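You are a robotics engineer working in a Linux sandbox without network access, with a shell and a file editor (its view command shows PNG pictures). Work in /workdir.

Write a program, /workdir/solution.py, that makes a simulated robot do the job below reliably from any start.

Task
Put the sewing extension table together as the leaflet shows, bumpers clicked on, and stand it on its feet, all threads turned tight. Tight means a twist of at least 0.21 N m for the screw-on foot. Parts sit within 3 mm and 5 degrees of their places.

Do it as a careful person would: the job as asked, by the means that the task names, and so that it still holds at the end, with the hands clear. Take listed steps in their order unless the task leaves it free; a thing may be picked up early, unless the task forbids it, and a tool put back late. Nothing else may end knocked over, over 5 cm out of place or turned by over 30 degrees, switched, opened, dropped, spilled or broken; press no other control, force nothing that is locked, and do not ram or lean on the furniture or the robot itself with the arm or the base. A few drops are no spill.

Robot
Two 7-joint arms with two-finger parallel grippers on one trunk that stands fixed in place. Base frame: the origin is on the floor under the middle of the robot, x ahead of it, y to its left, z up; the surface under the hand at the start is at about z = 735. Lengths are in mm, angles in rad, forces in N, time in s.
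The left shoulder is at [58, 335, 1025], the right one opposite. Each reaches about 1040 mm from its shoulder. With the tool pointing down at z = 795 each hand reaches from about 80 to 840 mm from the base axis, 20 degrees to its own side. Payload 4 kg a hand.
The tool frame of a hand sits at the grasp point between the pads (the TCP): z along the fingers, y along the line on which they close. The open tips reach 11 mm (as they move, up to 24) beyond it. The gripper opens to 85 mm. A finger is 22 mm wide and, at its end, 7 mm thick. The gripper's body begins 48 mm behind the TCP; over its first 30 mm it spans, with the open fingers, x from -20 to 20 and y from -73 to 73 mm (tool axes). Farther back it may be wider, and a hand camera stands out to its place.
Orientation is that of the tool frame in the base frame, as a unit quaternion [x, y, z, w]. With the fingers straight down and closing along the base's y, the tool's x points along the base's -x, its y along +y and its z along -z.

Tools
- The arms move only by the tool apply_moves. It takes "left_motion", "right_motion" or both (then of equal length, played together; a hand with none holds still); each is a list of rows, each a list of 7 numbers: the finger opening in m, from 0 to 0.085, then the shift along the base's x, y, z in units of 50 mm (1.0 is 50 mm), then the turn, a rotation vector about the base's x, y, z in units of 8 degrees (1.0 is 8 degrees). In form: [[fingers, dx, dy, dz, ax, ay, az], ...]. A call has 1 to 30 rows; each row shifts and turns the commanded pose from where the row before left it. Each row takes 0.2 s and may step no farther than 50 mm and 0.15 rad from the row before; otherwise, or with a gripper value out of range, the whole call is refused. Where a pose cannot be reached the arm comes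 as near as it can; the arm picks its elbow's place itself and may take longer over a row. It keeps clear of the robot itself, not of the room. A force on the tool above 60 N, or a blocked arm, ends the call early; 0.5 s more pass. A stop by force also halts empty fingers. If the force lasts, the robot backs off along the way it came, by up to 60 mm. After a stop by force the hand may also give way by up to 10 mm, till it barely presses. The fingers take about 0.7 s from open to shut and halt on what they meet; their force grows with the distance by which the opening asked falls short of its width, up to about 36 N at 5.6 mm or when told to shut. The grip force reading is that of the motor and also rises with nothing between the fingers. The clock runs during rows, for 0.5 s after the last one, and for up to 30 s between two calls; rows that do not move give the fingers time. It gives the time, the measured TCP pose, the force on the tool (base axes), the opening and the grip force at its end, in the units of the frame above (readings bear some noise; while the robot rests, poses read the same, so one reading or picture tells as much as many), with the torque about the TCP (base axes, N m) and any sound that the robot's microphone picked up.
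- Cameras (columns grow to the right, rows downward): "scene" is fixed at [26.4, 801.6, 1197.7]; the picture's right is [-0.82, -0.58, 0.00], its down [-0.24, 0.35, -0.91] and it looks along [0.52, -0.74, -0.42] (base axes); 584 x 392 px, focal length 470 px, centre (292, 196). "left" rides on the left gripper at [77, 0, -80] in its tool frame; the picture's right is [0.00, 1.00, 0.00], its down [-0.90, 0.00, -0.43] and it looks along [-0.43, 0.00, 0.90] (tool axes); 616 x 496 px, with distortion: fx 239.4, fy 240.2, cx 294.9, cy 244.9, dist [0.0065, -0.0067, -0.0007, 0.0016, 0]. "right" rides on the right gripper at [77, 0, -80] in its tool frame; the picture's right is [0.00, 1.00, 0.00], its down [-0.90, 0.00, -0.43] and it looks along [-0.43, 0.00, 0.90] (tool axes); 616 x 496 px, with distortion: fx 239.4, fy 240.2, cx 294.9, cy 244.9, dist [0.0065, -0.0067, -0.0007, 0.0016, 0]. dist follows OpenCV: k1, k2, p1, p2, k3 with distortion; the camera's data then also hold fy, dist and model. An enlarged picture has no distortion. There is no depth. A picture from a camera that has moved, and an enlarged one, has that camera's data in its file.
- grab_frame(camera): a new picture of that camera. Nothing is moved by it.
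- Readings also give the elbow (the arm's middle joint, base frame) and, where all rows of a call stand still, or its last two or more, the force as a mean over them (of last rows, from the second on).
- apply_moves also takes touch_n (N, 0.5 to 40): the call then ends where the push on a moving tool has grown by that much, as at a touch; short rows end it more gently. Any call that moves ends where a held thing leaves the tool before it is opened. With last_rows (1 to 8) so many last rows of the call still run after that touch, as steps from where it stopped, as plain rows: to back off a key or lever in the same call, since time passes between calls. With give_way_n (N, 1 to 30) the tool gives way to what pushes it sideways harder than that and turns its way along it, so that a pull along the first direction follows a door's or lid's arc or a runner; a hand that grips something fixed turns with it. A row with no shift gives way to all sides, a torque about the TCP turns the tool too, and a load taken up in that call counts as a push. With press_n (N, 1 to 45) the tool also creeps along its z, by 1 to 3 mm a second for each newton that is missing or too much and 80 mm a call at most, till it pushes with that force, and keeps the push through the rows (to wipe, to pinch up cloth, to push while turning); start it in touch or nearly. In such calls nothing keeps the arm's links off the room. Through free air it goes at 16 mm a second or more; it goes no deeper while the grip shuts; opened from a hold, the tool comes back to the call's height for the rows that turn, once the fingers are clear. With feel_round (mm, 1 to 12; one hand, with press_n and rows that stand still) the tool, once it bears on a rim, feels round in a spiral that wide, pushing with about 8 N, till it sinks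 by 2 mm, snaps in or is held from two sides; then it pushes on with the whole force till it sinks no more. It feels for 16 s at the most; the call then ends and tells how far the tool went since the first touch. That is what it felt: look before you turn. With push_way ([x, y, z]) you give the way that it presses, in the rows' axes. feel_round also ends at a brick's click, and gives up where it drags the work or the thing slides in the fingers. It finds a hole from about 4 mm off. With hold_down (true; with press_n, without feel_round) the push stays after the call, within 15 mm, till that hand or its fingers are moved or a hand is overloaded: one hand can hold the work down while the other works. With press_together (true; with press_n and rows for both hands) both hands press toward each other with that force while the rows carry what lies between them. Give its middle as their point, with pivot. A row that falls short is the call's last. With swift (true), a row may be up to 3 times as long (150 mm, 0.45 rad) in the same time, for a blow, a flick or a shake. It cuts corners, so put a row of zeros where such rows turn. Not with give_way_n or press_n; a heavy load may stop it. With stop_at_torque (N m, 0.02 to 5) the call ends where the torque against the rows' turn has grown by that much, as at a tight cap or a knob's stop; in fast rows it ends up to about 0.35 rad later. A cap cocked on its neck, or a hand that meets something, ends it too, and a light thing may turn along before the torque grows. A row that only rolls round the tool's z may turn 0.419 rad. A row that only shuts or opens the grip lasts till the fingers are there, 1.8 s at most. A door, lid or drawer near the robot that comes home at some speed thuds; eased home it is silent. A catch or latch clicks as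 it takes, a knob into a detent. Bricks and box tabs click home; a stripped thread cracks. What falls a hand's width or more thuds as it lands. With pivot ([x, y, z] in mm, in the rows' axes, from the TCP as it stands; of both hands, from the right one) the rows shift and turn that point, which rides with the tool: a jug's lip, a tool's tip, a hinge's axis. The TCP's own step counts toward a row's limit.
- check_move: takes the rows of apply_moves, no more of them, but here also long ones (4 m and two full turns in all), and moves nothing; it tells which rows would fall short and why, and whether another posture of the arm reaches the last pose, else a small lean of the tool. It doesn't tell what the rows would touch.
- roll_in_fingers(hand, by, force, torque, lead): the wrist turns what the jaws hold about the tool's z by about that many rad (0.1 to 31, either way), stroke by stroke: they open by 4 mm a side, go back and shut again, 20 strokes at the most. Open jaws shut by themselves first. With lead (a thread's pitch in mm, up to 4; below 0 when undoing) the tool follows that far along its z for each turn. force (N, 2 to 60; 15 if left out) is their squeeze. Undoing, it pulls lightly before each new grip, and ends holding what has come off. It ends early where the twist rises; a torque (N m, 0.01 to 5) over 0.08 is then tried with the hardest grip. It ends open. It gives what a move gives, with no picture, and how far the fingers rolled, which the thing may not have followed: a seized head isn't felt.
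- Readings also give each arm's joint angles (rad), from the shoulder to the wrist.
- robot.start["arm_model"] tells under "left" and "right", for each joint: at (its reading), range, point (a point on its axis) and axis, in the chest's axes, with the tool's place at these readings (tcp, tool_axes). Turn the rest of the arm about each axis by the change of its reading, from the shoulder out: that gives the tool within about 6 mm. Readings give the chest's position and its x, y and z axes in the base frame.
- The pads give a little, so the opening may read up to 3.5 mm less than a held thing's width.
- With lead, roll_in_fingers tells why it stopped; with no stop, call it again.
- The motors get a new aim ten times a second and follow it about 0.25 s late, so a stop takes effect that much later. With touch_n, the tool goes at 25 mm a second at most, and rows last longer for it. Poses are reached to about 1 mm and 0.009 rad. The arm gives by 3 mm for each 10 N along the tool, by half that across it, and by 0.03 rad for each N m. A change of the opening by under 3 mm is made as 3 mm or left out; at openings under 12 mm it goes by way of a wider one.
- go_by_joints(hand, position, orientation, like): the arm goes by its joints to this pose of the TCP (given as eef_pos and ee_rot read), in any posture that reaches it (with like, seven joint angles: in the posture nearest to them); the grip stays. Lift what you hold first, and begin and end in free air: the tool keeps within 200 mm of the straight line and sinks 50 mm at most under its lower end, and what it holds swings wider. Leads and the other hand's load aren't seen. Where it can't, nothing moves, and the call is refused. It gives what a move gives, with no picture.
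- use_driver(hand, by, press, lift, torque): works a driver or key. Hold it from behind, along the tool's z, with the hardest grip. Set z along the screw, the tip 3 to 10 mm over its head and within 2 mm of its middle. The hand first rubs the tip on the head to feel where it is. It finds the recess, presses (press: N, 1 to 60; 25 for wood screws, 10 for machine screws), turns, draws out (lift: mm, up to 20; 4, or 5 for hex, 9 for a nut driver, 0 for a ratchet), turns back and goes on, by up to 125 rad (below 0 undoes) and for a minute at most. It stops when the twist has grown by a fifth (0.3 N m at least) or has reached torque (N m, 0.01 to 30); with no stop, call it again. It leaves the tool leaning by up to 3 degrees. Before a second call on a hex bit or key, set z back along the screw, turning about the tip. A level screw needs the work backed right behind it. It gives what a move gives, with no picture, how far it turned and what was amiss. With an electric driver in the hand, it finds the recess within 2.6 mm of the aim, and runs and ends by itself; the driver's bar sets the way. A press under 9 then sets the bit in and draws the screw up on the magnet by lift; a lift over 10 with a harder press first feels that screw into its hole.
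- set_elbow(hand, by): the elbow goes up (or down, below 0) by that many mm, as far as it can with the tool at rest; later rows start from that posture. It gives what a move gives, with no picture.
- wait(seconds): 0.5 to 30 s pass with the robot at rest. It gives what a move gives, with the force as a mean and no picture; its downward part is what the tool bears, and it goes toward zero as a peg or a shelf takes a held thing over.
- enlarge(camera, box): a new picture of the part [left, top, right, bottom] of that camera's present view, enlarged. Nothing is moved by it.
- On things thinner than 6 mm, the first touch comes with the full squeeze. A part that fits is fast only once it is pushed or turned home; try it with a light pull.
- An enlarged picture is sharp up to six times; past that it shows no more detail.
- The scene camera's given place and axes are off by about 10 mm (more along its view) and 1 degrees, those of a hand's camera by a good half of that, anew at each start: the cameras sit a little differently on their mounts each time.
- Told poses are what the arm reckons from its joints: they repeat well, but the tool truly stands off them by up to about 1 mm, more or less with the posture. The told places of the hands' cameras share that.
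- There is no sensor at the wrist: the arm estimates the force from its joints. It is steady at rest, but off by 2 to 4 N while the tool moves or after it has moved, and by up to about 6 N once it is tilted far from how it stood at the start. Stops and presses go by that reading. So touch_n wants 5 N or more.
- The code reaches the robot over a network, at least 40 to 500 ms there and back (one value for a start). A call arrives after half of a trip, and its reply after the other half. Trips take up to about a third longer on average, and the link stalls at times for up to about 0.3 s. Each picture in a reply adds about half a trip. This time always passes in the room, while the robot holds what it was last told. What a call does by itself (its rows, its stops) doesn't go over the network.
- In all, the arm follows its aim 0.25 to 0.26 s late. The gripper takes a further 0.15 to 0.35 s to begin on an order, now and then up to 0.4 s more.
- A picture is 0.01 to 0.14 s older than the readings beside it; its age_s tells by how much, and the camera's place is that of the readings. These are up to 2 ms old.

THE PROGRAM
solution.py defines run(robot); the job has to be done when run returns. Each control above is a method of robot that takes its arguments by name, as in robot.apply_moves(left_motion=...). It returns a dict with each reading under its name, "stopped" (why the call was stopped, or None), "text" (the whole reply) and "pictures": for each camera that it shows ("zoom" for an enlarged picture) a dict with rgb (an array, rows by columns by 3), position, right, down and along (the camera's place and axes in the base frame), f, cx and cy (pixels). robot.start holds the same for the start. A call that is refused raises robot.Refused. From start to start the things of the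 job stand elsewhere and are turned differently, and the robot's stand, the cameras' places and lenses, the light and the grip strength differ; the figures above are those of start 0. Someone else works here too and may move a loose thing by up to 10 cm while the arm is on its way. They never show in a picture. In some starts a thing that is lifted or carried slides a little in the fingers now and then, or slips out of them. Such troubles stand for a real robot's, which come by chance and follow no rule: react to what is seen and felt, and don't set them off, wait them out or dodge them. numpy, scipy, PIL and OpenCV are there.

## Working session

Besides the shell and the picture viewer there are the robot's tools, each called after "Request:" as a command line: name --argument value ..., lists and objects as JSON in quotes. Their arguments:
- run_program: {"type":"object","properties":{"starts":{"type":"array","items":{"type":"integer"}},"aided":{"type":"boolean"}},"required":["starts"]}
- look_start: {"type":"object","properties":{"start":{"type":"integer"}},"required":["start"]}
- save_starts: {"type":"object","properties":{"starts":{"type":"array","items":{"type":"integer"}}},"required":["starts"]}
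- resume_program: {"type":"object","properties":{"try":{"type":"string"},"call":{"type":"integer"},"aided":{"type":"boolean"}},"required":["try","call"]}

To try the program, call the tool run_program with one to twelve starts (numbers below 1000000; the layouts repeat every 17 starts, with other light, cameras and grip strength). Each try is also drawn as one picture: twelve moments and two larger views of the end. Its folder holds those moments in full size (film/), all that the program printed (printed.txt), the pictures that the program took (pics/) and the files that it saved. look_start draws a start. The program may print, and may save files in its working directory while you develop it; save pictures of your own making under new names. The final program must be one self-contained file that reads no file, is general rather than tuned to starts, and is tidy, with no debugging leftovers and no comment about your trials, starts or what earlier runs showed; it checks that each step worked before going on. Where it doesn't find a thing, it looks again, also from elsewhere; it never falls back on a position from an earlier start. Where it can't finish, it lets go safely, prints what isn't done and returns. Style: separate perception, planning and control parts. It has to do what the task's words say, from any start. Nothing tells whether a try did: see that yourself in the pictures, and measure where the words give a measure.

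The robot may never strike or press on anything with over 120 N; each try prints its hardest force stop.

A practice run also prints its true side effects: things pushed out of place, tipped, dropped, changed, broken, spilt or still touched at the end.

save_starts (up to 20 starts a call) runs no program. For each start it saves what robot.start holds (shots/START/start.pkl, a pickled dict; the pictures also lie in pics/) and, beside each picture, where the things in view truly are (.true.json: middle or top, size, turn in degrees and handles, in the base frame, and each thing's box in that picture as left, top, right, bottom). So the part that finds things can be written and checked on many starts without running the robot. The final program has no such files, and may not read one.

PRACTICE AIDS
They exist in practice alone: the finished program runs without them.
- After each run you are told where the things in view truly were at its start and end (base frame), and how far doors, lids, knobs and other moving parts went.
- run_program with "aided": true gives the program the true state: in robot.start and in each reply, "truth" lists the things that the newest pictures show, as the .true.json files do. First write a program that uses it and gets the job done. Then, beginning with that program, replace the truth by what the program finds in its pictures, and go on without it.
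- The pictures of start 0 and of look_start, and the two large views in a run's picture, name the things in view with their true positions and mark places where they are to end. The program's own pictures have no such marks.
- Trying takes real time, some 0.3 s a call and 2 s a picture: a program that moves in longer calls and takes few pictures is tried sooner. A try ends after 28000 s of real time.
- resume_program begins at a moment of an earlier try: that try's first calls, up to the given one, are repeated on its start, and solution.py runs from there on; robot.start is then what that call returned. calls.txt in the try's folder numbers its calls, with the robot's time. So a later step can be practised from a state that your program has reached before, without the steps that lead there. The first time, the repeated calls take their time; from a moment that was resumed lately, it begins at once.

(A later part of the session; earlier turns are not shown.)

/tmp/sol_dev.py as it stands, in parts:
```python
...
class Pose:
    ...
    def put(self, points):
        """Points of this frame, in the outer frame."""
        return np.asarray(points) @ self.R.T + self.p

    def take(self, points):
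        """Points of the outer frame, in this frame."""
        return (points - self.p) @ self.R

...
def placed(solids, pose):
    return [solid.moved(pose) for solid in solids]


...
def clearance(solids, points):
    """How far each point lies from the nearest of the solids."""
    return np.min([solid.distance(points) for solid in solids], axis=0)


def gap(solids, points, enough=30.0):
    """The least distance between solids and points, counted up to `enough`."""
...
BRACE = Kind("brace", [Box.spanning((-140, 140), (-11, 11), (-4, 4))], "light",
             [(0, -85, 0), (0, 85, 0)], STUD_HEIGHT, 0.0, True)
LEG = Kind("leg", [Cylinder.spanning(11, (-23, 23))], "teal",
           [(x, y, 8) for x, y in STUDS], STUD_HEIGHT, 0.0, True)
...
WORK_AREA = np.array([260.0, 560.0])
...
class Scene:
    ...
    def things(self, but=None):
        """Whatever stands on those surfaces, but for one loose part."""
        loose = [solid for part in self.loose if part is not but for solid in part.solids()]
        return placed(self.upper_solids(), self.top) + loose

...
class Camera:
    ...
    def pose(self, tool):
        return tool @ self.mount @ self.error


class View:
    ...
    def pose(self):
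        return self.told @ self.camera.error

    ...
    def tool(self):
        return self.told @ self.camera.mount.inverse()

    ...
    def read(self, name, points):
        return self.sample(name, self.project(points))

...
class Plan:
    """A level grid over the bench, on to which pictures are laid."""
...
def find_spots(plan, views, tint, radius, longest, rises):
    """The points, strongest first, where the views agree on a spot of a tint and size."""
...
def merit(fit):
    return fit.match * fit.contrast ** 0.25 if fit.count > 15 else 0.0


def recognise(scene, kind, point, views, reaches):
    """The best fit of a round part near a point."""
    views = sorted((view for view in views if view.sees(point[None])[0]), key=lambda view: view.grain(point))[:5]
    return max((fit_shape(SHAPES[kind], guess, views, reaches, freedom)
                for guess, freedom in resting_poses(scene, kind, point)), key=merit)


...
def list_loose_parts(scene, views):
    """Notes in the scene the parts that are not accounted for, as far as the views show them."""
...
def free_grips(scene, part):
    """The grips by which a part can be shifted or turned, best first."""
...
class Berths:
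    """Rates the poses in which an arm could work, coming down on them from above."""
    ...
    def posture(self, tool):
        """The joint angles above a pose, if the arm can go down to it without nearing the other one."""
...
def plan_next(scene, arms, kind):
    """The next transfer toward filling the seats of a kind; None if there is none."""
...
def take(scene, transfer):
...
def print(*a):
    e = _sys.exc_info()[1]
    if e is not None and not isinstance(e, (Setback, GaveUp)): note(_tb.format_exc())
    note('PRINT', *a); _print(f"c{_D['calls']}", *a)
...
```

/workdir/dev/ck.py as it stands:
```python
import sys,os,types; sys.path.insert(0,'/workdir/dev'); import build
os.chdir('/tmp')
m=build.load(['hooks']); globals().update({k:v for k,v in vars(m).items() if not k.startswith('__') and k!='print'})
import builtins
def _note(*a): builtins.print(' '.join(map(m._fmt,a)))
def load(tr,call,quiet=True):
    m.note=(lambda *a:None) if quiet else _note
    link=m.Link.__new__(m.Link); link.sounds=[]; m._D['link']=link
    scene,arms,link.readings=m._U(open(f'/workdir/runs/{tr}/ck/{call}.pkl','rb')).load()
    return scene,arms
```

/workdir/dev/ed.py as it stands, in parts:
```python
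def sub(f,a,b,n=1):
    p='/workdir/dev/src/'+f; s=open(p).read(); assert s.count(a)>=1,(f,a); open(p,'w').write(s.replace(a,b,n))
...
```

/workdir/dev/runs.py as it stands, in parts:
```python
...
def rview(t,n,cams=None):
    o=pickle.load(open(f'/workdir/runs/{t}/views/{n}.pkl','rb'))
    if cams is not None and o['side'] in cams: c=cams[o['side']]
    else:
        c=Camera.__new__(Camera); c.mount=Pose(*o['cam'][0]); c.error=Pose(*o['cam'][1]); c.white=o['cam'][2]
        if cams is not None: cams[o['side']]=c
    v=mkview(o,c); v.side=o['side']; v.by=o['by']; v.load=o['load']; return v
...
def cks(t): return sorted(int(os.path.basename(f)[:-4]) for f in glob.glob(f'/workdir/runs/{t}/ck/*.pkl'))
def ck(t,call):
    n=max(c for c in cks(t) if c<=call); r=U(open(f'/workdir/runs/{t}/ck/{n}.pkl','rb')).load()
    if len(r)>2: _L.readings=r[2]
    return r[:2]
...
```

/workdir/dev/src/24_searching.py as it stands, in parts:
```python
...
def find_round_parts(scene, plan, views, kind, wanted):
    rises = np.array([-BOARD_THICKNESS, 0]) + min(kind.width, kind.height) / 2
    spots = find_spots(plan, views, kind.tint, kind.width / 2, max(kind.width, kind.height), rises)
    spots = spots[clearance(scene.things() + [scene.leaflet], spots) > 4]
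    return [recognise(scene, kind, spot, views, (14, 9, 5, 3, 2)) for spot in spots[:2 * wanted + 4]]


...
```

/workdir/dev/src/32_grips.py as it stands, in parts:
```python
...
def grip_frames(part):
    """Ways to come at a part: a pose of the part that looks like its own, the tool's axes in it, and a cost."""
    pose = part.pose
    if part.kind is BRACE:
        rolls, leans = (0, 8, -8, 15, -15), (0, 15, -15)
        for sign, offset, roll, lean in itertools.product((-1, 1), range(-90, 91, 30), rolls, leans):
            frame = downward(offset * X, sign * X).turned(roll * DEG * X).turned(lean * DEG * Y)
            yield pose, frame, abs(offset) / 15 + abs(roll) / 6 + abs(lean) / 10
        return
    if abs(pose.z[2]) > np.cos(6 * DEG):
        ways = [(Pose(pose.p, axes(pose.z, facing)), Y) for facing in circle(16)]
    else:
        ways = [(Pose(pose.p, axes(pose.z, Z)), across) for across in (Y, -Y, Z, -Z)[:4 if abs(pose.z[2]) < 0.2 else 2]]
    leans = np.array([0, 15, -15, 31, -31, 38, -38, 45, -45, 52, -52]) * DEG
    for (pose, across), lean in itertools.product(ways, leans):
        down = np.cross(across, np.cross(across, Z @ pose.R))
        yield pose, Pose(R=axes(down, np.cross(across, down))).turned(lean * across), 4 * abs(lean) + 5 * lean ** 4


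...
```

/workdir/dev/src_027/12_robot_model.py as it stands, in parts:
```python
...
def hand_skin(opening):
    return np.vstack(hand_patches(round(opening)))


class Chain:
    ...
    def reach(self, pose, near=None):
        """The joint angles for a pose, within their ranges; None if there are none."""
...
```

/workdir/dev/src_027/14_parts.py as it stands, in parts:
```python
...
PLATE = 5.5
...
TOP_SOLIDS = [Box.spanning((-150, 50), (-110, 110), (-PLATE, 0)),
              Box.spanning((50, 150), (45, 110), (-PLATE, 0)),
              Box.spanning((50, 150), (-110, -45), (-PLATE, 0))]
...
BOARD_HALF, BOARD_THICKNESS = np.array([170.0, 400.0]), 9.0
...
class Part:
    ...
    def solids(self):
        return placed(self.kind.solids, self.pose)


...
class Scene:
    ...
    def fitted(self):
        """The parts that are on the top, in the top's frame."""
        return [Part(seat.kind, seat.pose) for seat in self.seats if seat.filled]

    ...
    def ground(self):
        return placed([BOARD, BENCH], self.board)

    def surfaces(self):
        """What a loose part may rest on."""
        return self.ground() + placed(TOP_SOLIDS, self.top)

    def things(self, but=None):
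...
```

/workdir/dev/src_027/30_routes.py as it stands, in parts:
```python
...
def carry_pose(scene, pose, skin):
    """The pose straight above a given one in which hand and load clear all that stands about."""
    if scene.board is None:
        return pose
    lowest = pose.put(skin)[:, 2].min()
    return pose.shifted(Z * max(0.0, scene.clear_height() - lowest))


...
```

```bash
cd /workdir && cat > /tmp/p302.py <<'EOF'
exec(open('/workdir/dev/ck.py').read())
scene,arms=load('030_start302',356)
part=[p for p in scene.loose if p.kind is BRACE][0]
fg=free_grips(scene,part); print(len(fg))
arm=arms[0]
b=Berths(scene,arm,but=part)
for g in fg:
    pts=g.tool.put(hand_skin(g.opening))
    low=arm.chain.reach(g.tool); high=arm.chain.reach(carry_pose(scene,g.tool,hand_skin(30)))
    print(arm.side,g.slack,np.round(g.tool.p),np.round(g.tool.z,2),np.round(g.tool.x,1),'low',low is not None,'high',high is not None,'posture',b.posture(g.tool) is not None,round(min(gap(b.things,pts+r*Z) for r in (0,15,35,70)),1),'surf',round(gap(b.surfaces,pts),2))
print(carry_pose(scene,fg[0].tool,hand_skin(30)).p)
EOF
python3 /tmp/p302.py; cat dev/src/30_routes.py; cat dev/src/12_robot_model.py | sed -n 1,115p
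```

```text
42
left 8.0 [747. 102. 760.] [ 0.  0. -1.] [0.1 1.  0. ] low True high False posture False 4.1 surf 1.24
left 4.0 [742.  72. 760.] [ 0.  0. -1.] [0.1 1.  0. ] low False high False posture False 3.1 surf 0.33
left 8.0 [747. 102. 760.] [ 0.  0. -1.] [-0.1 -1.  -0. ] low True high False posture False 4.1 surf 1.24
left 4.0 [742.  72. 760.] [ 0.  0. -1.] [-0.1 -1.  -0. ] low False high False posture False 3.1 surf 0.33
left 8.0 [751. 131. 760.] [ 0.  0. -1.] [0.1 1.  0. ] low True high False posture False 5.8 surf 1.28
left 4.0 [747. 102. 760.] [ 0.  0. -1.] [0.1 1.  0. ] low True high False posture False 4.8 surf 0.33
left 8.0 [751. 131. 760.] [ 0.  0. -1.] [-0.1 -1.  -0. ] low True high False posture False 5.8 surf 1.28
left 4.0 [747. 102. 760.] [ 0.  0. -1.] [-0.1 -1.  -0. ] low True high False posture False 4.8 surf 0.33
left 4.0 [751. 131. 760.] [ 0.  0. -1.] [0.1 1.  0. ] low True high False posture False 6.4 surf 2.33
left 4.0 [751. 131. 760.] [ 0.  0. -1.] [-0.1 -1.  -0. ] low True high False posture False 6.4 surf 2.33
left 8.0 [756. 161. 760.] [ 0.  0. -1.] [0.1 1.  0. ] low True high False posture False 7.4 surf 3.24
left 8.0 [756. 161. 760.] [ 0.  0. -1.] [-0.1 -1.  -0. ] low True high False posture False 7.4 surf 3.24
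left 4.0 [756. 161. 760.] [ 0.  0. -1.] [0.1 1.  0. ] low True high False posture False 8.1 surf 2.33
left 4.0 [756. 161. 760.] [ 0.  0. -1.] [-0.1 -1.  -0. ] low True high False posture False 8.1 surf 2.33
left 8.0 [746.  96. 763.] [ 0.04  0.26 -0.97] [0.1 1.  0.3] low False high False posture False 1.3 surf 1.09
left 8.0 [748. 108. 763.] [-0.04 -0.26 -0.97] [ 0.1  1.  -0.3] low True high False posture False 5.2 surf 1.09
left 4.0 [742.  66. 763.] [ 0.04  0.26 -0.97] [0.1 1.  0.3] low False high False posture False 0.3 surf 0.22
left 4.0 [743.  78. 763.] [-0.04 -0.26 -0.97] [ 0.1  1.  -0.3] low True high False posture False 4.2 surf 0.22
left 8.0 [746.  96. 763.] [ 0.04  0.26 -0.97] [-0.1 -1.  -0.3] low False high False posture False 1.3 surf 1.09
left 8.0 [748. 108. 763.] [-0.04 -0.26 -0.97] [-0.1 -1.   0.3] low True high False posture False 5.2 surf 1.09
left 4.0 [742.  66. 763.] [ 0.04  0.26 -0.97] [-0.1 -1.  -0.3] low False high False posture False 0.3 surf 0.22
left 4.0 [743.  78. 763.] [-0.04 -0.26 -0.97] [-0.1 -1.   0.3] low True high False posture False 4.2 surf 0.22
left 8.0 [750. 125. 763.] [ 0.04  0.26 -0.97] [0.1 1.  0.3] low False high False posture False 2.9 surf 1.09
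left 8.0 [752. 138. 763.] [-0.04 -0.26 -0.97] [ 0.1  1.  -0.3] low True high False posture False 6.9 surf 3.33
left 4.0 [746.  96. 763.] [ 0.04  0.26 -0.97] [0.1 1.  0.3] low False high False posture False 2.0 surf 0.22
left 4.0 [748. 108. 763.] [-0.04 -0.26 -0.97] [ 0.1  1.  -0.3] low True high False posture False 5.9 surf 2.45
left 8.0 [750. 125. 763.] [ 0.04  0.26 -0.97] [-0.1 -1.  -0.3] low False high False posture False 2.9 surf 1.09
left 8.0 [752. 138. 763.] [-0.04 -0.26 -0.97] [-0.1 -1.   0.3] low True high False posture False 6.9 surf 3.33
left 4.0 [746.  96. 763.] [ 0.04  0.26 -0.97] [-0.1 -1.  -0.3] low False high False posture False 2.0 surf 0.22
left 4.0 [748. 108. 763.] [-0.04 -0.26 -0.97] [-0.1 -1.   0.3] low True high False posture False 5.9 surf 2.45
left 8.0 [755. 155. 763.] [ 0.04  0.26 -0.97] [0.1 1.  0.3] low False high False posture False 4.6 surf 3.33
left 8.0 [757. 167. 763.] [-0.04 -0.26 -0.97] [ 0.1  1.  -0.3] low True high False posture False 5.0 surf 3.33
left 4.0 [750. 125. 763.] [ 0.04  0.26 -0.97] [0.1 1.  0.3] low False high False posture False 3.6 surf 2.45
left 4.0 [752. 138. 763.] [-0.04 -0.26 -0.97] [ 0.1  1.  -0.3] low True high False posture False 7.5 surf 2.45
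left 8.0 [755. 155. 763.] [ 0.04  0.26 -0.97] [-0.1 -1.  -0.3] low False high False posture False 4.6 surf 3.33
left 8.0 [757. 167. 763.] [-0.04 -0.26 -0.97] [-0.1 -1.   0.3] low True high False posture False 5.0 surf 3.33
left 4.0 [750. 125. 763.] [ 0.04  0.26 -0.97] [-0.1 -1.  -0.3] low False high False posture False 3.6 surf 2.45
left 4.0 [752. 138. 763.] [-0.04 -0.26 -0.97] [-0.1 -1.   0.3] low True high False posture False 7.5 surf 2.45
left 4.0 [755. 155. 763.] [ 0.04  0.26 -0.97] [0.1 1.  0.3] low False high False posture False 5.3 surf 2.45
left 4.0 [757. 167. 763.] [-0.04 -0.26 -0.97] [ 0.1  1.  -0.3] low True high False posture False 5.7 surf 2.45
left 4.0 [755. 155. 763.] [ 0.04  0.26 -0.97] [-0.1 -1.  -0.3] low False high False posture False 5.3 surf 2.45
left 4.0 [757. 167. 763.] [-0.04 -0.26 -0.97] [-0.1 -1.   0.3] low True high False posture False 5.7 surf 2.45
[746.85 101.8  871.51]
# ======================================================================================
# Planning: room and routes
# ======================================================================================

LOOKOUT_HEIGHT = BENCH_HEIGHT + 265
TRUNK = Box.spanning((-150, 120), (-280, 280), (0, 1100))


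def downward(point, facing):
    """A tool pose with the fingers straight down and the camera toward `facing`."""
    return Pose(point, axes(-Z, facing))


def park_pose(scene, arm):
    """Where a hand waits: drawn in, and swung aside as far as the wall on the right allows."""
    if arm.side == "left":
        bearing, facing = 40 * DEG, -Y
    else:
        spare = 0.0 if scene.board is None else WALL.moved(scene.board).distance(arm.chain.shoulder + 290 * X)
        bearing, facing = -np.clip((spare - 160) / 290, 0, 0.6), Y
    return downward(level(arm.chain.shoulder) + 290 * heading(bearing) + (LOOKOUT_HEIGHT + 20) * Z, facing)


def carry_pose(scene, pose, skin):
    """The pose straight above a given one in which hand and load clear all that stands about."""
    if scene.board is None:
        return pose
    lowest = pose.put(skin)[:, 2].min()
    return pose.shifted(Z * max(0.0, scene.clear_height() - lowest))


def arm_gap(arm, joints, other_joints):
    """The room between the two arms, hands and cameras included."""
    def balls(chain, posture):
        hand = chain.forward(posture)[0].put([(0, 0, -20), (0, 30, -75), (0, -30, -75), (0, 0, -140),
                                              (55, 0, -108), (35, 0, -180)])
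        return np.vstack([chain.bones(posture), hand])
    mine, theirs = balls(arm.chain, joints), balls(arm.other.chain, other_joints)
    return length(mine[:, None] - theirs).min() - 2 * ARM_RADIUS


class Router:
    """Finds ways through free air for one arm, with what it holds."""

    def __init__(self, scene, arm):
        self.scene, self.arm = scene, arm
        self.skin = arm.skin()
        self.walls = [TRUNK]
        if scene.board is None:
            self.walls.append(Box.spanning((150, 1500), (-1500, 1500), (0, BENCH_HEIGHT + 190)))
        else:
            self.walls += scene.keep_off() + scene.surfaces() + scene.things()

    def room(self, joints):
        tool = self.arm.chain.forward(joints)[0]
        return min(gap(self.walls, tool.put(self.skin)), arm_gap(self.arm, joints, self.arm.other.joints))

    def is_clear(self, start, end, need):
        count = int(abs(end - start) @ (40, 40, 10, 30, 15, 15, 8)) + 3
        return all(self.room(joints) > need for joints in np.linspace(start, end, count)[1:-1])

    def stages(self, start, end, stray=100.0):
        """Splits a swing into stages in which the tool keeps near a straight line."""
        path = np.array([self.arm.chain.forward(joints)[0].p for joints in np.linspace(start, end, 7)])
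        sag = path[[0, -1], 2].min() - path[:, 2].min()
        if max(length(path - np.linspace(path[0], path[-1], 7)).max(), 4 * sag) < stray:
            return [end]
        middle = (start + end) / 2
        return self.stages(start, middle, stray) + self.stages(middle, end, stray)

    def route(self, start, end, need=None, depth=2):
        """Postures that lead from start to end with room to spare; None if none is found."""
        chain = self.arm.chain
        if need is None:
            need = min(12.0, self.room(start) - 2, self.room(end) - 2)
        if self.is_clear(start, end, need):
            return self.stages(start, end)
        if depth == 0:
            return None
        middle = (start + end) / 2
        tool = chain.forward(middle)[0]
        inward = unit(level(chain.shoulder + 380 * X - tool.p))
        for rise, pull in ((30, 0), (30, 60), (90, 0), (90, 120), (160, 160)):
            via = chain.reach(tool.shifted(rise * Z + pull * inward), middle)
            if via is not None and self.room(via) > need:
                first = self.route(start, via, need, depth - 1)
                second = first and self.route(via, end, need, depth - 1)
                if second:
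                    return first + second
        return None
# ======================================================================================
# Models: the robot
# ======================================================================================

FULLY_OPEN = 85.0
PAD_HALF_WIDTH = 11.0
ARM_RADIUS = 52.0
HAND_BODY = [
    Cylinder.spanning(39, (-170, -108)),
    Box.spanning((-57, -33), (-18, 18), (-126, -88)),
    Box.spanning((30, 101), (-16, 16), (-125, -89)),
    Box.spanning((-46, 80), (-46, 46), (-215, -150)),
]


def tip_reach(opening):
    """How far the finger tips reach beyond the TCP."""
    return float(np.interp(opening, (20, 30, 45, 60, 85), (24, 23.5, 21.8, 19, 11.1)))


def finger_solids(opening):
    """Tips, pads, knuckles and links of both fingers, in the tool frame."""
    tip, inner, solids = tip_reach(opening), opening / 2, []
    for sign in (-1, 1):
        for half_width, y, z in ((PAD_HALF_WIDTH, (inner, inner + 7), (tip - 7, tip)),
                                 (PAD_HALF_WIDTH, (inner, inner + 13.5), (tip - 44, tip - 7)),
                                 (20, (inner, inner + 38), (tip - 62, tip - 40)),
                                 (20, (7, 64 + 0.15 * opening), (-110, tip - 62))):
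            solids.append(Box.spanning((-half_width, half_width), sign * np.array(y), z))
    return solids


def hand_solids(opening):
    return finger_solids(opening) + HAND_BODY + [Box.spanning((-36, 36), (-40, 40), (-110, -70))]


@functools.lru_cache(maxsize=None)
def hand_patches(opening):
    """Points on each solid of the hand, densest where it comes nearest to things."""
    return [solid.skin(np.interp(solid.pose.p[2], (-150, -70, 0), (22, 12, 5.5)))
            for solid in hand_solids(opening)]


def hand_skin(opening):
    return np.vstack(hand_patches(round(opening)))


class Chain:
    """The kinematics of one arm. Postures keep the elbow above the line from shoulder to wrist."""

    MARGIN = np.array([0.1, 0.1, 0.1, 0.06, 0.1, 0.08, 0.12])
    LEAST_BEND = 0.3

    def __init__(self, start, side):
        model = start["arm_model"][side]
        chest = Pose(start["chest position"], np.transpose(start["chest axes"]))
        self.rest = np.array(model["at"])
        self.low, self.high = np.transpose(model["range"]) + [self.MARGIN, -self.MARGIN]
        self.low[3] = self.LEAST_BEND
        self.points = chest.put(model["point"])
        self.axes = unit(np.array(model["axis"]) @ chest.R.T)
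        self.tool = chest @ Pose(model["tcp"], axes(np.array(model["tool_axes"][2]), model["tool_axes"][0]))
        self.shoulder = np.array([*self.points[0, :2], self.points[1, 2]])
        self.cross = np.array([np.cross(np.eye(3), axis) for axis in self.axes])

    def forward(self, joints):
        """The tool's pose, and a point and the axis of each joint."""
        change = (joints - self.rest)[:, None, None]
        turns = np.eye(3) + np.sin(change) * self.cross + (1 - np.cos(change)) * (self.cross @ self.cross)
        matrix, shift, points, joint_axes = np.eye(3), np.zeros(3), np.empty((7, 3)), np.empty((7, 3))
        for i in range(7):
            points[i], joint_axes[i] = matrix @ self.points[i] + shift, matrix @ self.axes[i]
            matrix = matrix @ turns[i]
            shift = points[i] - matrix @ self.points[i]
        return Pose(shift, matrix) @ self.tool, points, joint_axes

    def guess(self, pose):
        """A posture close to the one that reaches a pose, or None if it lies out of reach."""
        upper, fore = length(self.points[3] - self.points[1]), length(self.points[5] - self.points[3])
        wrist = pose.p - pose.z * length(self.tool.p - self.points[5]) - self.shoulder
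        span = length(wrist)
        if not upper - fore < span < upper + fore:
            return None
        bend = np.arccos((span ** 2 - upper ** 2 - fore ** 2) / (2 * upper * fore))
        lean = angle_between(Z, wrist) - np.arcsin(fore * np.sin(bend) / span)
        joints = np.array([np.arctan2(wrist[1], wrist[0]) * np.sign(self.axes[0, 2]), lean, 0, bend, 0, 0, 0])
        tool, _, joint_axes = self.forward(joints)
        hinge = swing(tool.z, pose.z)
        along, across = hinge @ joint_axes[5], hinge @ np.cross(joint_axes[4], joint_axes[5])
        sense = -1 if along < -0.5 * abs(across) else 1
        joints[4:6] = np.arctan2(sense * across, sense * along), sense * length(hinge)
        tool, _, joint_axes = self.forward(joints)
        joints[6] = swing(tool.x, pose.x) @ joint_axes[6]
        return joints

    def reach(self, pose, near=None):
        """The joint angles for a pose, within their ranges; None if there are none."""
        joints = self.guess(pose) if near is None else np.array(near)
        if joints is None:
            return None
        for _ in range(25):
            tool, points, joint_axes = self.forward(joints)
            error = np.r_[(pose.p - tool.p) / 300, cv2.Rodrigues(pose.R @ tool.R.T)[0].ravel()]
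            if abs(error).max() < 2e-3:
                return joints if np.all((self.low < joints) & (joints < self.high)) else None
            slopes = np.vstack([np.cross(joint_axes, tool.p - points).T / 300, joint_axes.T]) * (1, 1, 0.2, 1, 1, 1, 1)
            step = slopes.T @ np.linalg.solve(slopes @ slopes.T + 2e-4 * np.eye(6), error) * (1, 1, 0.2, 1, 1, 1, 1)
            joints = joints + step * min(1, 0.5 / abs(step).max())
        return None

    def bones(self, joints):
        """Points along the middle of the arm, from its foot to the hand's flange."""
        tool, points, _ = self.forward(joints)
        corners = [self.shoulder - 250 * Z, self.shoulder, points[3], points[5], tool.put((0, 0, -190))]
        return np.vstack([np.linspace(a, b, 10) for a, b in zip(corners, corners[1:])])
```

```bash
cd /workdir && cat /tmp/reg.py; grep -n "c559" runs/030_start306/log.txt | cut -c1-400; cat dev/ed.py; ls /tmp/*.py | head -80
```

```text
import sys; sys.path.insert(0,'/workdir/dev')
from runs import *
import re
ts=sys.argv[1:]
for t in ts:
    try:
        c=cks(t)[0]; scene,arms=ck(t,c)
    except Exception as e: print(t,'no ck',type(e).__name__); continue
    old=list(scene.loose); cams={a.side:a.camera for a in arms}
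    views=[rview(t,n,cams) for n in range(12)]
    scene.loose=[]; t0=time.time(); S.note=lambda *a:None
    list_loose_parts(scene,views)
    d=[min([length(p.pose.p-q.pose.p) for q in scene.loose if q.kind is p.kind],default=999) for p in old]
    plan=Plan(scene.board,WORK_AREA,2.0); scene.loose=[]
    fits=sorted(find_braces(scene,plan,views),key=merit,reverse=True); bs=[p for p in old if p.kind is BRACE]
    good=[max([merit(f) for f in fits if length(f.pose.p-p.pose.p)<5],default=0) for p in bs]
    bad=max([merit(f) for f in fits if min([length(f.pose.p-p.pose.p) for p in bs],default=99)>15],default=0)
    print(t,len(old),'worst',round(max(d),1),'brace merits',np.round(good,2),'best false',round(bad,2),round(time.time()-t0),'s',flush=True)
190:  941 1018.9 c559 v199 top <[530.63  50.1  749.4 ] tilt [0. 0.] m0.95 c18.9 n1875 d0.16> [-0.05 -0.   -0.09] 0.01
191:  949 1018.9 c559 v199 list_loose_parts leg[ 450. -229.  767.] leg[ 398. -301.  767.] leg[663. 183. 755.] foot[ 490. -389.  744.] foot[ 709. -135.  748.] foot[376. 368. 753.] foot[671. 410. 753.]
192:  949 1018.9 c559 v199 seat leg <[445.32 174.81 782.37] tilt [-0. -0.] m0.07 c0.0 n23 d1.78> [ 0.08 -0.    1.97]
193:  949 1018.9 c559 v199 seat leg <[615.33 175.36 788.33] tilt [-0.01  0.  ] m0.04 c0.0 n13 d1.91> [-0.06  0.    7.93]
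194:  949 1018.9 c559 v199 seat leg <[445.93 -75.11 780.4 ] tilt [0. 0.] m0.00 c0.0 n0 d10.00> [0. 0. 0.]
195:  949 1018.9 c559 v199 seat leg <[615.93 -74.69 780.4 ] tilt [0. 0.] m0.00 c0.0 n0 d10.00> [0. 0. 0.]
def sub(f,a,b,n=1):
    p='/workdir/dev/src/'+f; s=open(p).read(); assert s.count(a)>=1,(f,a); open(p,'w').write(s.replace(a,b,n))
def redef(f,name,new):
    """replace a top-level def/class (with its decorators)"""
    import ast
    p='/workdir/dev/src/'+f; s=open(p).read(); L=s.split('\n')
    n=[x for x in ast.parse(s).body if getattr(x,'name',None)==name][0]
    a=min([n.lineno]+[d.lineno for d in n.decorator_list])-1; b=n.end_lineno
    new=new.strip('\n').split('\n') if new else []
    open(p,'w').write('\n'.join(L[:a]+new+L[b+(0 if new else 2):]))
/tmp/cl.py
/tmp/cmp.py
/tmp/collect.py
/tmp/d1.py
/tmp/d2.py
/tmp/d3.py
/tmp/d4.py
/tmp/d5.py
/tmp/d6.py
/tmp/e1.py
/tmp/e2.py
/tmp/e3.py
/tmp/e4.py
/tmp/e5.py
/tmp/ed1.py
/tmp/ed2.py
/tmp/ed3.py
/tmp/ed4.py
/tmp/ex.py
/tmp/fd.py
/tmp/final.py
/tmp/flip.py
/tmp/flip2.py
/tmp/flip2m.py
/tmp/flip3.py
/tmp/lf.py
/tmp/nudge_draft.py
/tmp/p302.py
/tmp/plan.py
/tmp/plan2.py
/tmp/reg.py
/tmp/sol_dev.py
/tmp/surv.py
/tmp/sv.py
/tmp/t.py
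/tmp/t2.py
/tmp/toptest.py
/tmp/wallbias.py
/tmp/x.py
```

```bash
cd /workdir && python3 - <<'EOF'
import sys; sys.path.insert(0,'dev')
from ed import *
sub('14_parts.py','''        """What a loose part may rest on."""
        return self.ground() + placed(TOP_SOLIDS, self.top)''','''        """What a loose part may rest on."""
        braces = [solid for part in self.fitted() if part.kind is BRACE for solid in part.solids()]
        return self.ground() + placed(TOP_SOLIDS + braces, self.top)''')
sub('24_searching.py','''rises = np.array([-BOARD_THICKNESS, 0]) + min''','''rises = np.array([-BOARD_THICKNESS, 0, PLATE + BRACE.height / 2]) + min''')
sub('32_grips.py','rolls, leans = (0, 8, -8, 15, -15), (0, 15, -15)','rolls, leans = (0, 4, -4, 8, -8, 15, -15), (0, 15, -15)')
EOF
grep -n "surfaces()\|floor_at\|\.ground()" dev/src/*.py | cut -c1-170
cat > /tmp/p306.py <<'EOF'
import sys; sys.path.insert(0,'/workdir/dev')
from runs import *
t='030_start306'
scene,arms=ck(t,559); cams={a.side:a.camera for a in arms}
views=[rview(t,n,cams) for n in range(187,199)]
print([(s.kind.name,s.filled) for s in scene.seats])
S.note=lambda *a:None
scene.loose=[]; t0=time.time()
list_loose_parts(scene,views)
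for p in scene.loose: print(p.kind.name,p.pose.p.round(),p.pose.z.round(2), scene.top.take(p.pose.p).round())
print(time.time()-t0)
EOF
python3 /tmp/p306.py
cat > /tmp/p302.py <<'EOF'
exec(open('/workdir/dev/ck.py').read())
import time
scene,arms=load('030_start302',356)
t0=time.time(); t=plan_next(scene,arms,BRACE); print(t and (t.arm.side,t.grip.tool.p,t.grip.tool.z,t.direct), time.time()-t0)
EOF
python3 /tmp/p302.py
```

```text
dev/src/14_parts.py:141:        return self.ground() + placed(TOP_SOLIDS + braces, self.top)
dev/src/14_parts.py:152:    def floor_at(self, point):
dev/src/14_parts.py:154:        tops = [(solid.pose.p[2] + solid.half[2], solid) for solid in self.surfaces()]
dev/src/24_searching.py:131:    floors = {round(scene.floor_at(point + shift), 1) for shift in 12 * circle(8)}
dev/src/24_searching.py:138:        downhill = unit(-sum(way * scene.floor_at(point + 15 * way) for way in circle(16)))
dev/src/26_locating.py:77:    way = None if part.kind.reversible else closed_end(part.kind, fit.pose, views, screens + scene.surfaces())
dev/src/30_routes.py:52:            self.walls += scene.keep_off() + scene.surfaces() + scene.things()
dev/src/32_grips.py:113:        width, floors = 2 * extent(kind, frame.y), placed(scene.surfaces(), pose.inverse())
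dev/src/34_transfers.py:29:        self.things, self.surfaces = scene.things(but) + scene.keep_off() + [TRUNK], scene.surfaces()
dev/src/34_transfers.py:92:        floors = [scene.floor_at(point + shift) for shift in (22 if transfer.part.kind is BRACE else 36) * circle(8)]
dev/src/34_transfers.py:206:        if (gap(things, points + shift) < room or gap(scene.surfaces(), points + shift) < -2
dev/src/34_transfers.py:218:        floor = max(scene.floor_at(tips + shift + step * way) for shift in 13 * circle(4) for step in (0, run))
dev/src/38_hauls.py:96:        room = min(room, gap(walls, hand, room), arm_gap(arm, joints, parked), 2 * gap(scene.ground(), hand),
dev/src/38_hauls.py:97:                   gap(walls[:-1] + scene.ground() + placed(TOP_SOLIDS, top), bones, 200) - ARM_RADIUS)
dev/src/42_looking.py:148:    sunk = gap(scene.surfaces(), pose.put(part.kind.skin))
[('bumper', True), ('bumper', True), ('brace', True), ('brace', True), ('leg', False), ('leg', False), ('leg', False), ('leg', False), ('foot', False), ('foot', False), ('foot', False), ('foot', False)]
leg [ 398. -301.  767.] [0. 0. 1.] [ 351. -133.   18.]
leg [ 450. -229.  767.] [0.01 0.01 1.  ] [279. -81.  17.]
leg [450. 147. 769.] [-0.15  0.99  0.  ] [-97. -80.  19.]
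foot [ 709. -135.  748.] [0. 0. 1.] [185. 178.  -1.]
foot [ 490. -389.  744.] [0. 0. 1.] [439. -42.  -5.]
foot [376. 368. 753.] [0. 0. 1.] [-318. -154.    4.]
foot [671. 410. 753.] [0. 0. 1.] [-360.  141.    3.]
6.452249050140381
('left', array([745.28, 102.03, 761.76]), array([ 0.07, -0.01, -1.  ]), False) 0.54595947265625
```

```bash
cd /workdir && cat >> /tmp/p306.py <<'EOF'
scene.loose=[]
plan=Plan(scene.board,WORK_AREA,2.0)
for rs in ([-9,0],[-9,0,9.5]):
    rises=np.array(rs)+11
    spots=find_spots(plan,views,LEG.tint,11,46,rises)
    print(rs); 
    for s in spots[:12]:
        f=recognise(scene,LEG,s,views,(14,9,5,3,2)); print('  ',s.round(),clearance(scene.things()+[scene.leaflet],s[None]).round(1),f.pose.p.round(),f.pose.z.round(2),round(merit(f),2))
EOF
python3 /tmp/p306.py; python3 dev/runs.py 030_start306 3 0.8 187 188 189 190 193 194
```

```text
[('bumper', True), ('bumper', True), ('brace', True), ('brace', True), ('leg', False), ('leg', False), ('leg', False), ('leg', False), ('foot', False), ('foot', False), ('foot', False), ('foot', False)]
leg [ 398. -301.  767.] [0. 0. 1.] [ 351. -133.   18.]
leg [ 450. -229.  767.] [0.01 0.01 1.  ] [279. -81.  17.]
leg [450. 147. 769.] [-0.15  0.99  0.  ] [-97. -80.  19.]
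foot [ 709. -135.  748.] [0. 0. 1.] [185. 178.  -1.]
foot [ 490. -389.  744.] [0. 0. 1.] [439. -42.  -5.]
foot [376. 368. 753.] [0. 0. 1.] [-318. -154.    4.]
foot [671. 410. 753.] [0. 0. 1.] [-360.  141.    3.]
6.5204854011535645
[-9, 0]
   [672. 182. 755.] [45.3] [663. 183. 755.] [ 1.   -0.04 -0.  ] 0.94
   [ 396. -304.  755.] [217.4] [ 398. -301.  767.] [0. 0. 1.] 1.44
   [ 450. -230.  755.] [139.9] [ 450. -229.  767.] [0.01 0.01 1.  ] 1.38
   [450. 144. 755.] [-2.5] [450. 147. 769.] [-0.15  0.99  0.  ] 1.12
   [276. -40. 746.] [158.9] [274. -40. 758.] [0. 0. 1.] 0.05
   [270.  34. 755.] [164.8] [264.  33. 758.] [-0.    0.01  1.  ] 0.05
   [298.  72. 755.] [136.8] [291.  74. 746.] [0.19 0.98 0.  ] 0.02
   [308. 110. 746.] [126.8] [309. 107. 758.] [ 0. -0.  1.] 0.06
   [286. 126. 746.] [148.8] [282. 127. 758.] [-0.  0.  1.] 0.07
   [ 488. -388.  746.] [293.6] [ 495. -405.  746.] [-0.39  0.92  0.  ] 0.03
   [305. 610. 755.] [439.4] [293. 615. 758.] [ 0. -0.  1.] 0.0
[-9, 0, 9.5]
   [668. 182. 755.] [41.3] [663. 183. 755.] [ 1.   -0.02 -0.  ] 0.94
   [450. 144. 764.] [7.] [450. 147. 769.] [-0.15  0.99  0.  ] 1.12
   [ 396. -304.  764.] [217.5] [ 398. -301.  767.] [0. 0. 1.] 1.44
   [ 450. -230.  764.] [140.1] [ 450. -229.  767.] [0.01 0.01 1.  ] 1.38
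   [276. -40. 746.] [158.9] [274. -40. 758.] [0. 0. 1.] 0.05
   [270.  34. 755.] [164.8] [264.  33. 758.] [-0.    0.01  1.  ] 0.05
   [300.  72. 755.] [134.8] [297.  76. 746.] [-0.66  0.75  0.  ] 0.03
   [295. 610. 764.] [442.4] [293. 615. 758.] [0. 0. 1.] 0.0
   [311. 610. 764.] [437.7] [354. 533. 758.] [0. 0. 1.] 0.0
   [312. 112. 746.] [122.8] [309. 107. 758.] [ 0. -0.  1.] 0.05
   [286. 126. 746.] [148.8] [282. 127. 758.] [-0.  0.  1.] 0.07
   [ 488. -388.  746.] [293.6] [ 495. -405.  746.] [-0.39  0.92  0.  ] 0.03
```

```bash
cd /workdir && python3 - <<'EOF'
import sys; sys.path.insert(0,'/workdir/dev')
from runs import *
t='030_start306'
print([c for c in cks(t) if 400<c<700])
scene,arms=ck(t,559); print([k.name for k in scene.held],[a.load is not None for a in arms])
EOF
ls runs | grep -E "^02[0-3]" | tr '\n' ' '
```

```text
[421, 434, 458, 473, 509, 522, 584, 598, 602, 614, 619, 632]
['leg'] [True, False]
020_start123 020_start34 020_start35 020_start39 021_start41 021_start42 021_start43 021_start46 021_start47 021_start49 021_start50 021_start52 022_start50 023_start51 023_start53 023_start54 023_start56 023_start57 023_start61 023_start62 023_start65 023_start69 023_start80 
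```

```bash
cd /workdir && (python3 /tmp/reg.py 020_start123 020_start35 021_start41 021_start43 021_start47 021_start50 023_start51 023_start54 023_start57 023_start62 023_start69 > /tmp/r1.txt 2>&1 & python3 /tmp/reg.py 020_start34 020_start39 021_start42 021_start46 021_start49 021_start52 023_start53 023_start56 023_start61 023_start65 023_start80 > /tmp/r2.txt 2>&1; wait); cat /tmp/r1.txt /tmp/r2.txt; cat dev/drops.py dev/drops.json
```

```text
020_start123 12 worst 0.1 brace merits [2.01 1.99] best false 1.01 17 s
020_start35 12 worst 0.7 brace merits [2.01 1.54] best false 0.5 21 s
021_start41 12 worst 1.7 brace merits [2.27 2.27] best false 0.3 19 s
021_start43 12 worst 1.0 brace merits [2.18 1.9 ] best false 0.34 18 s
021_start47 12 worst 0.1 brace merits [2.09 2.06] best false 0.36 22 s
021_start50 12 worst 2.0 brace merits [2.39 1.99] best false 0.34 19 s
023_start51 12 worst 0.2 brace merits [2.1  1.87] best false 0.7 22 s
023_start54 12 worst 1.1 brace merits [2.45 1.21] best false 1.04 24 s
023_start57 12 worst 1.0 brace merits [1.96 1.41] best false 0.43 20 s
023_start62 12 worst 0.2 brace merits [2.27 2.15] best false 0.93 20 s
023_start69 12 worst 0.1 brace merits [2.27 2.22] best false 0.62 30 s
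020_start34 12 worst 0.2 brace merits [2.3  2.06] best false 1.17 20 s
020_start39 12 worst 1.9 brace merits [2.22 1.94] best false 0.94 24 s
021_start42 12 worst 0.2 brace merits [2.38 2.33] best false 0.54 30 s
021_start46 12 worst 0.9 brace merits [2.2  2.05] best false 0.84 16 s
021_start49 12 worst 3.0 brace merits [2.12 1.34] best false 0.3 33 s
021_start52 12 worst 0.1 brace merits [2.24 2.18] best false 0.63 28 s
023_start53 12 worst 0.1 brace merits [2.23 1.94] best false 0.84 19 s
023_start56 12 worst 3.0 brace merits [2.26 2.26] best false 0.26 21 s
023_start61 12 worst 0.3 brace merits [2.32 2.32] best false 1.04 26 s
023_start65 12 worst 0.1 brace merits [2.32 2.18] best false 1.09 18 s
023_start80 12 worst 0.2 brace merits [2.34 1.95] best false 0 18 s
# ---- practice only: drops parts on purpose, ends before the screwing
import zlib as _zlib
from scipy.spatial.transform import Slerp as _Slerp
_DR = dict(rng=None, left=_json.load(open('/workdir/dev/drops.json')), seats=set(), since=0)
MOST_SETBACKS = 40
_mount = mount
def _drop(scene, arm):
    tr = arm.load; kind = tr.part.kind
    if _DR['rng'] is None: _DR['rng'] = np.random.default_rng(_zlib.crc32(scene.top.p.tobytes()))
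    rng = _DR['rng']; key = id(tr.seat)
    if _DR['left'][kind.name] == 0 or key in _DR['seats']: return
    tool = plan_mounting(scene, tr)
    if tool is None: return
    _DR['seats'].add(key); _DR['left'][kind.name] -= 1
    end = carry_pose(scene, tool, arm.skin()); now = arm.pose; mode = rng.choice(['near', 'hover', 'transit'], p=[.3, .3, .4])
    if mode == 'transit':
        u = rng.uniform(0.3, 0.95)
        R = _Slerp([0, 1], Rotation.from_matrix([now.R, end.R]))(u).as_matrix()
        pose = Pose(now.p + u * (end.p - now.p), R)
        if arm.chain.reach(pose) is None: pose = Pose(pose.p, end.R)
    else:
        pose = end.shifted(heading(rng.uniform(0, 7)) * (rng.uniform(3, 25) if mode == 'near' else rng.uniform(1, 5))).turned(Z * rng.normal(0, 2 if mode == 'near' else .5) * DEG)
    go_above(scene, arm, pose)
    if mode == 'hover': arm.move(pose.at_height(tool.p[2] + tr.seat.approach + HOVER))
    note('DROP', kind.name, mode, arm.pose @ tr.grip.part, 'seat', scene.top.put(tr.seat.pose.p))
    arm.set_fingers(tr.grip.width + 6); arm.link.call('wait', seconds=1.0); arm.set_fingers(0)
    note('  sounds', arm.link.sounds[-3:], arm.opening)
    check_load(arm)
def mount(scene, arm):
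    _drop(scene, arm)
    _mount(scene, arm); _DR['since'] = 0
_back_off = back_off
def back_off(scene, arms):
    _DR['since'] += 1
    if _DR['since'] > 6: raise GaveUp('stuck')
    _back_off(scene, arms)
def screw_home(scene, arms, seat): raise GaveUp('ALL MOUNTED')
{"bumper": 1, "brace": 2, "leg": 2, "foot": 2}
```

```bash
cd /workdir && grep -n "braces" dev/src/14_parts.py && grep -n "rises = " dev/src/24_searching.py && grep -n "rolls, leans" dev/src/32_grips.py
cat dev/resume.json; python3 dev/build.py hooks drops && python3 -c "import ast;ast.parse(open('solution.py').read())" && wc -l solution.py; ls runs | tail -5; df -h /workdir | tail -1
```

```text
140:        braces = [solid for part in self.fitted() if part.kind is BRACE for solid in part.solids()]
141:        return self.ground() + placed(TOP_SOLIDS + braces, self.top)
156:    rises = np.array([-BOARD_THICKNESS, 0, PLATE + BRACE.height / 2]) + min(kind.width, kind.height) / 2
50:        rolls, leans = (0, 4, -4, 8, -8, 15, -15), (0, 15, -15)
51:        for sign, offset, roll, lean in itertools.product((-1, 1), range(-90, 91, 30), rolls, leans):
{"try":"028_start208","call":247,"do":"/workdir/dev/do_go.py"}
2922 lines
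2921 solution.py
030_start305
030_start306
030_start307
030_start310
030_start312
/dev/vda        252G  9.3G   72G  12% /
```

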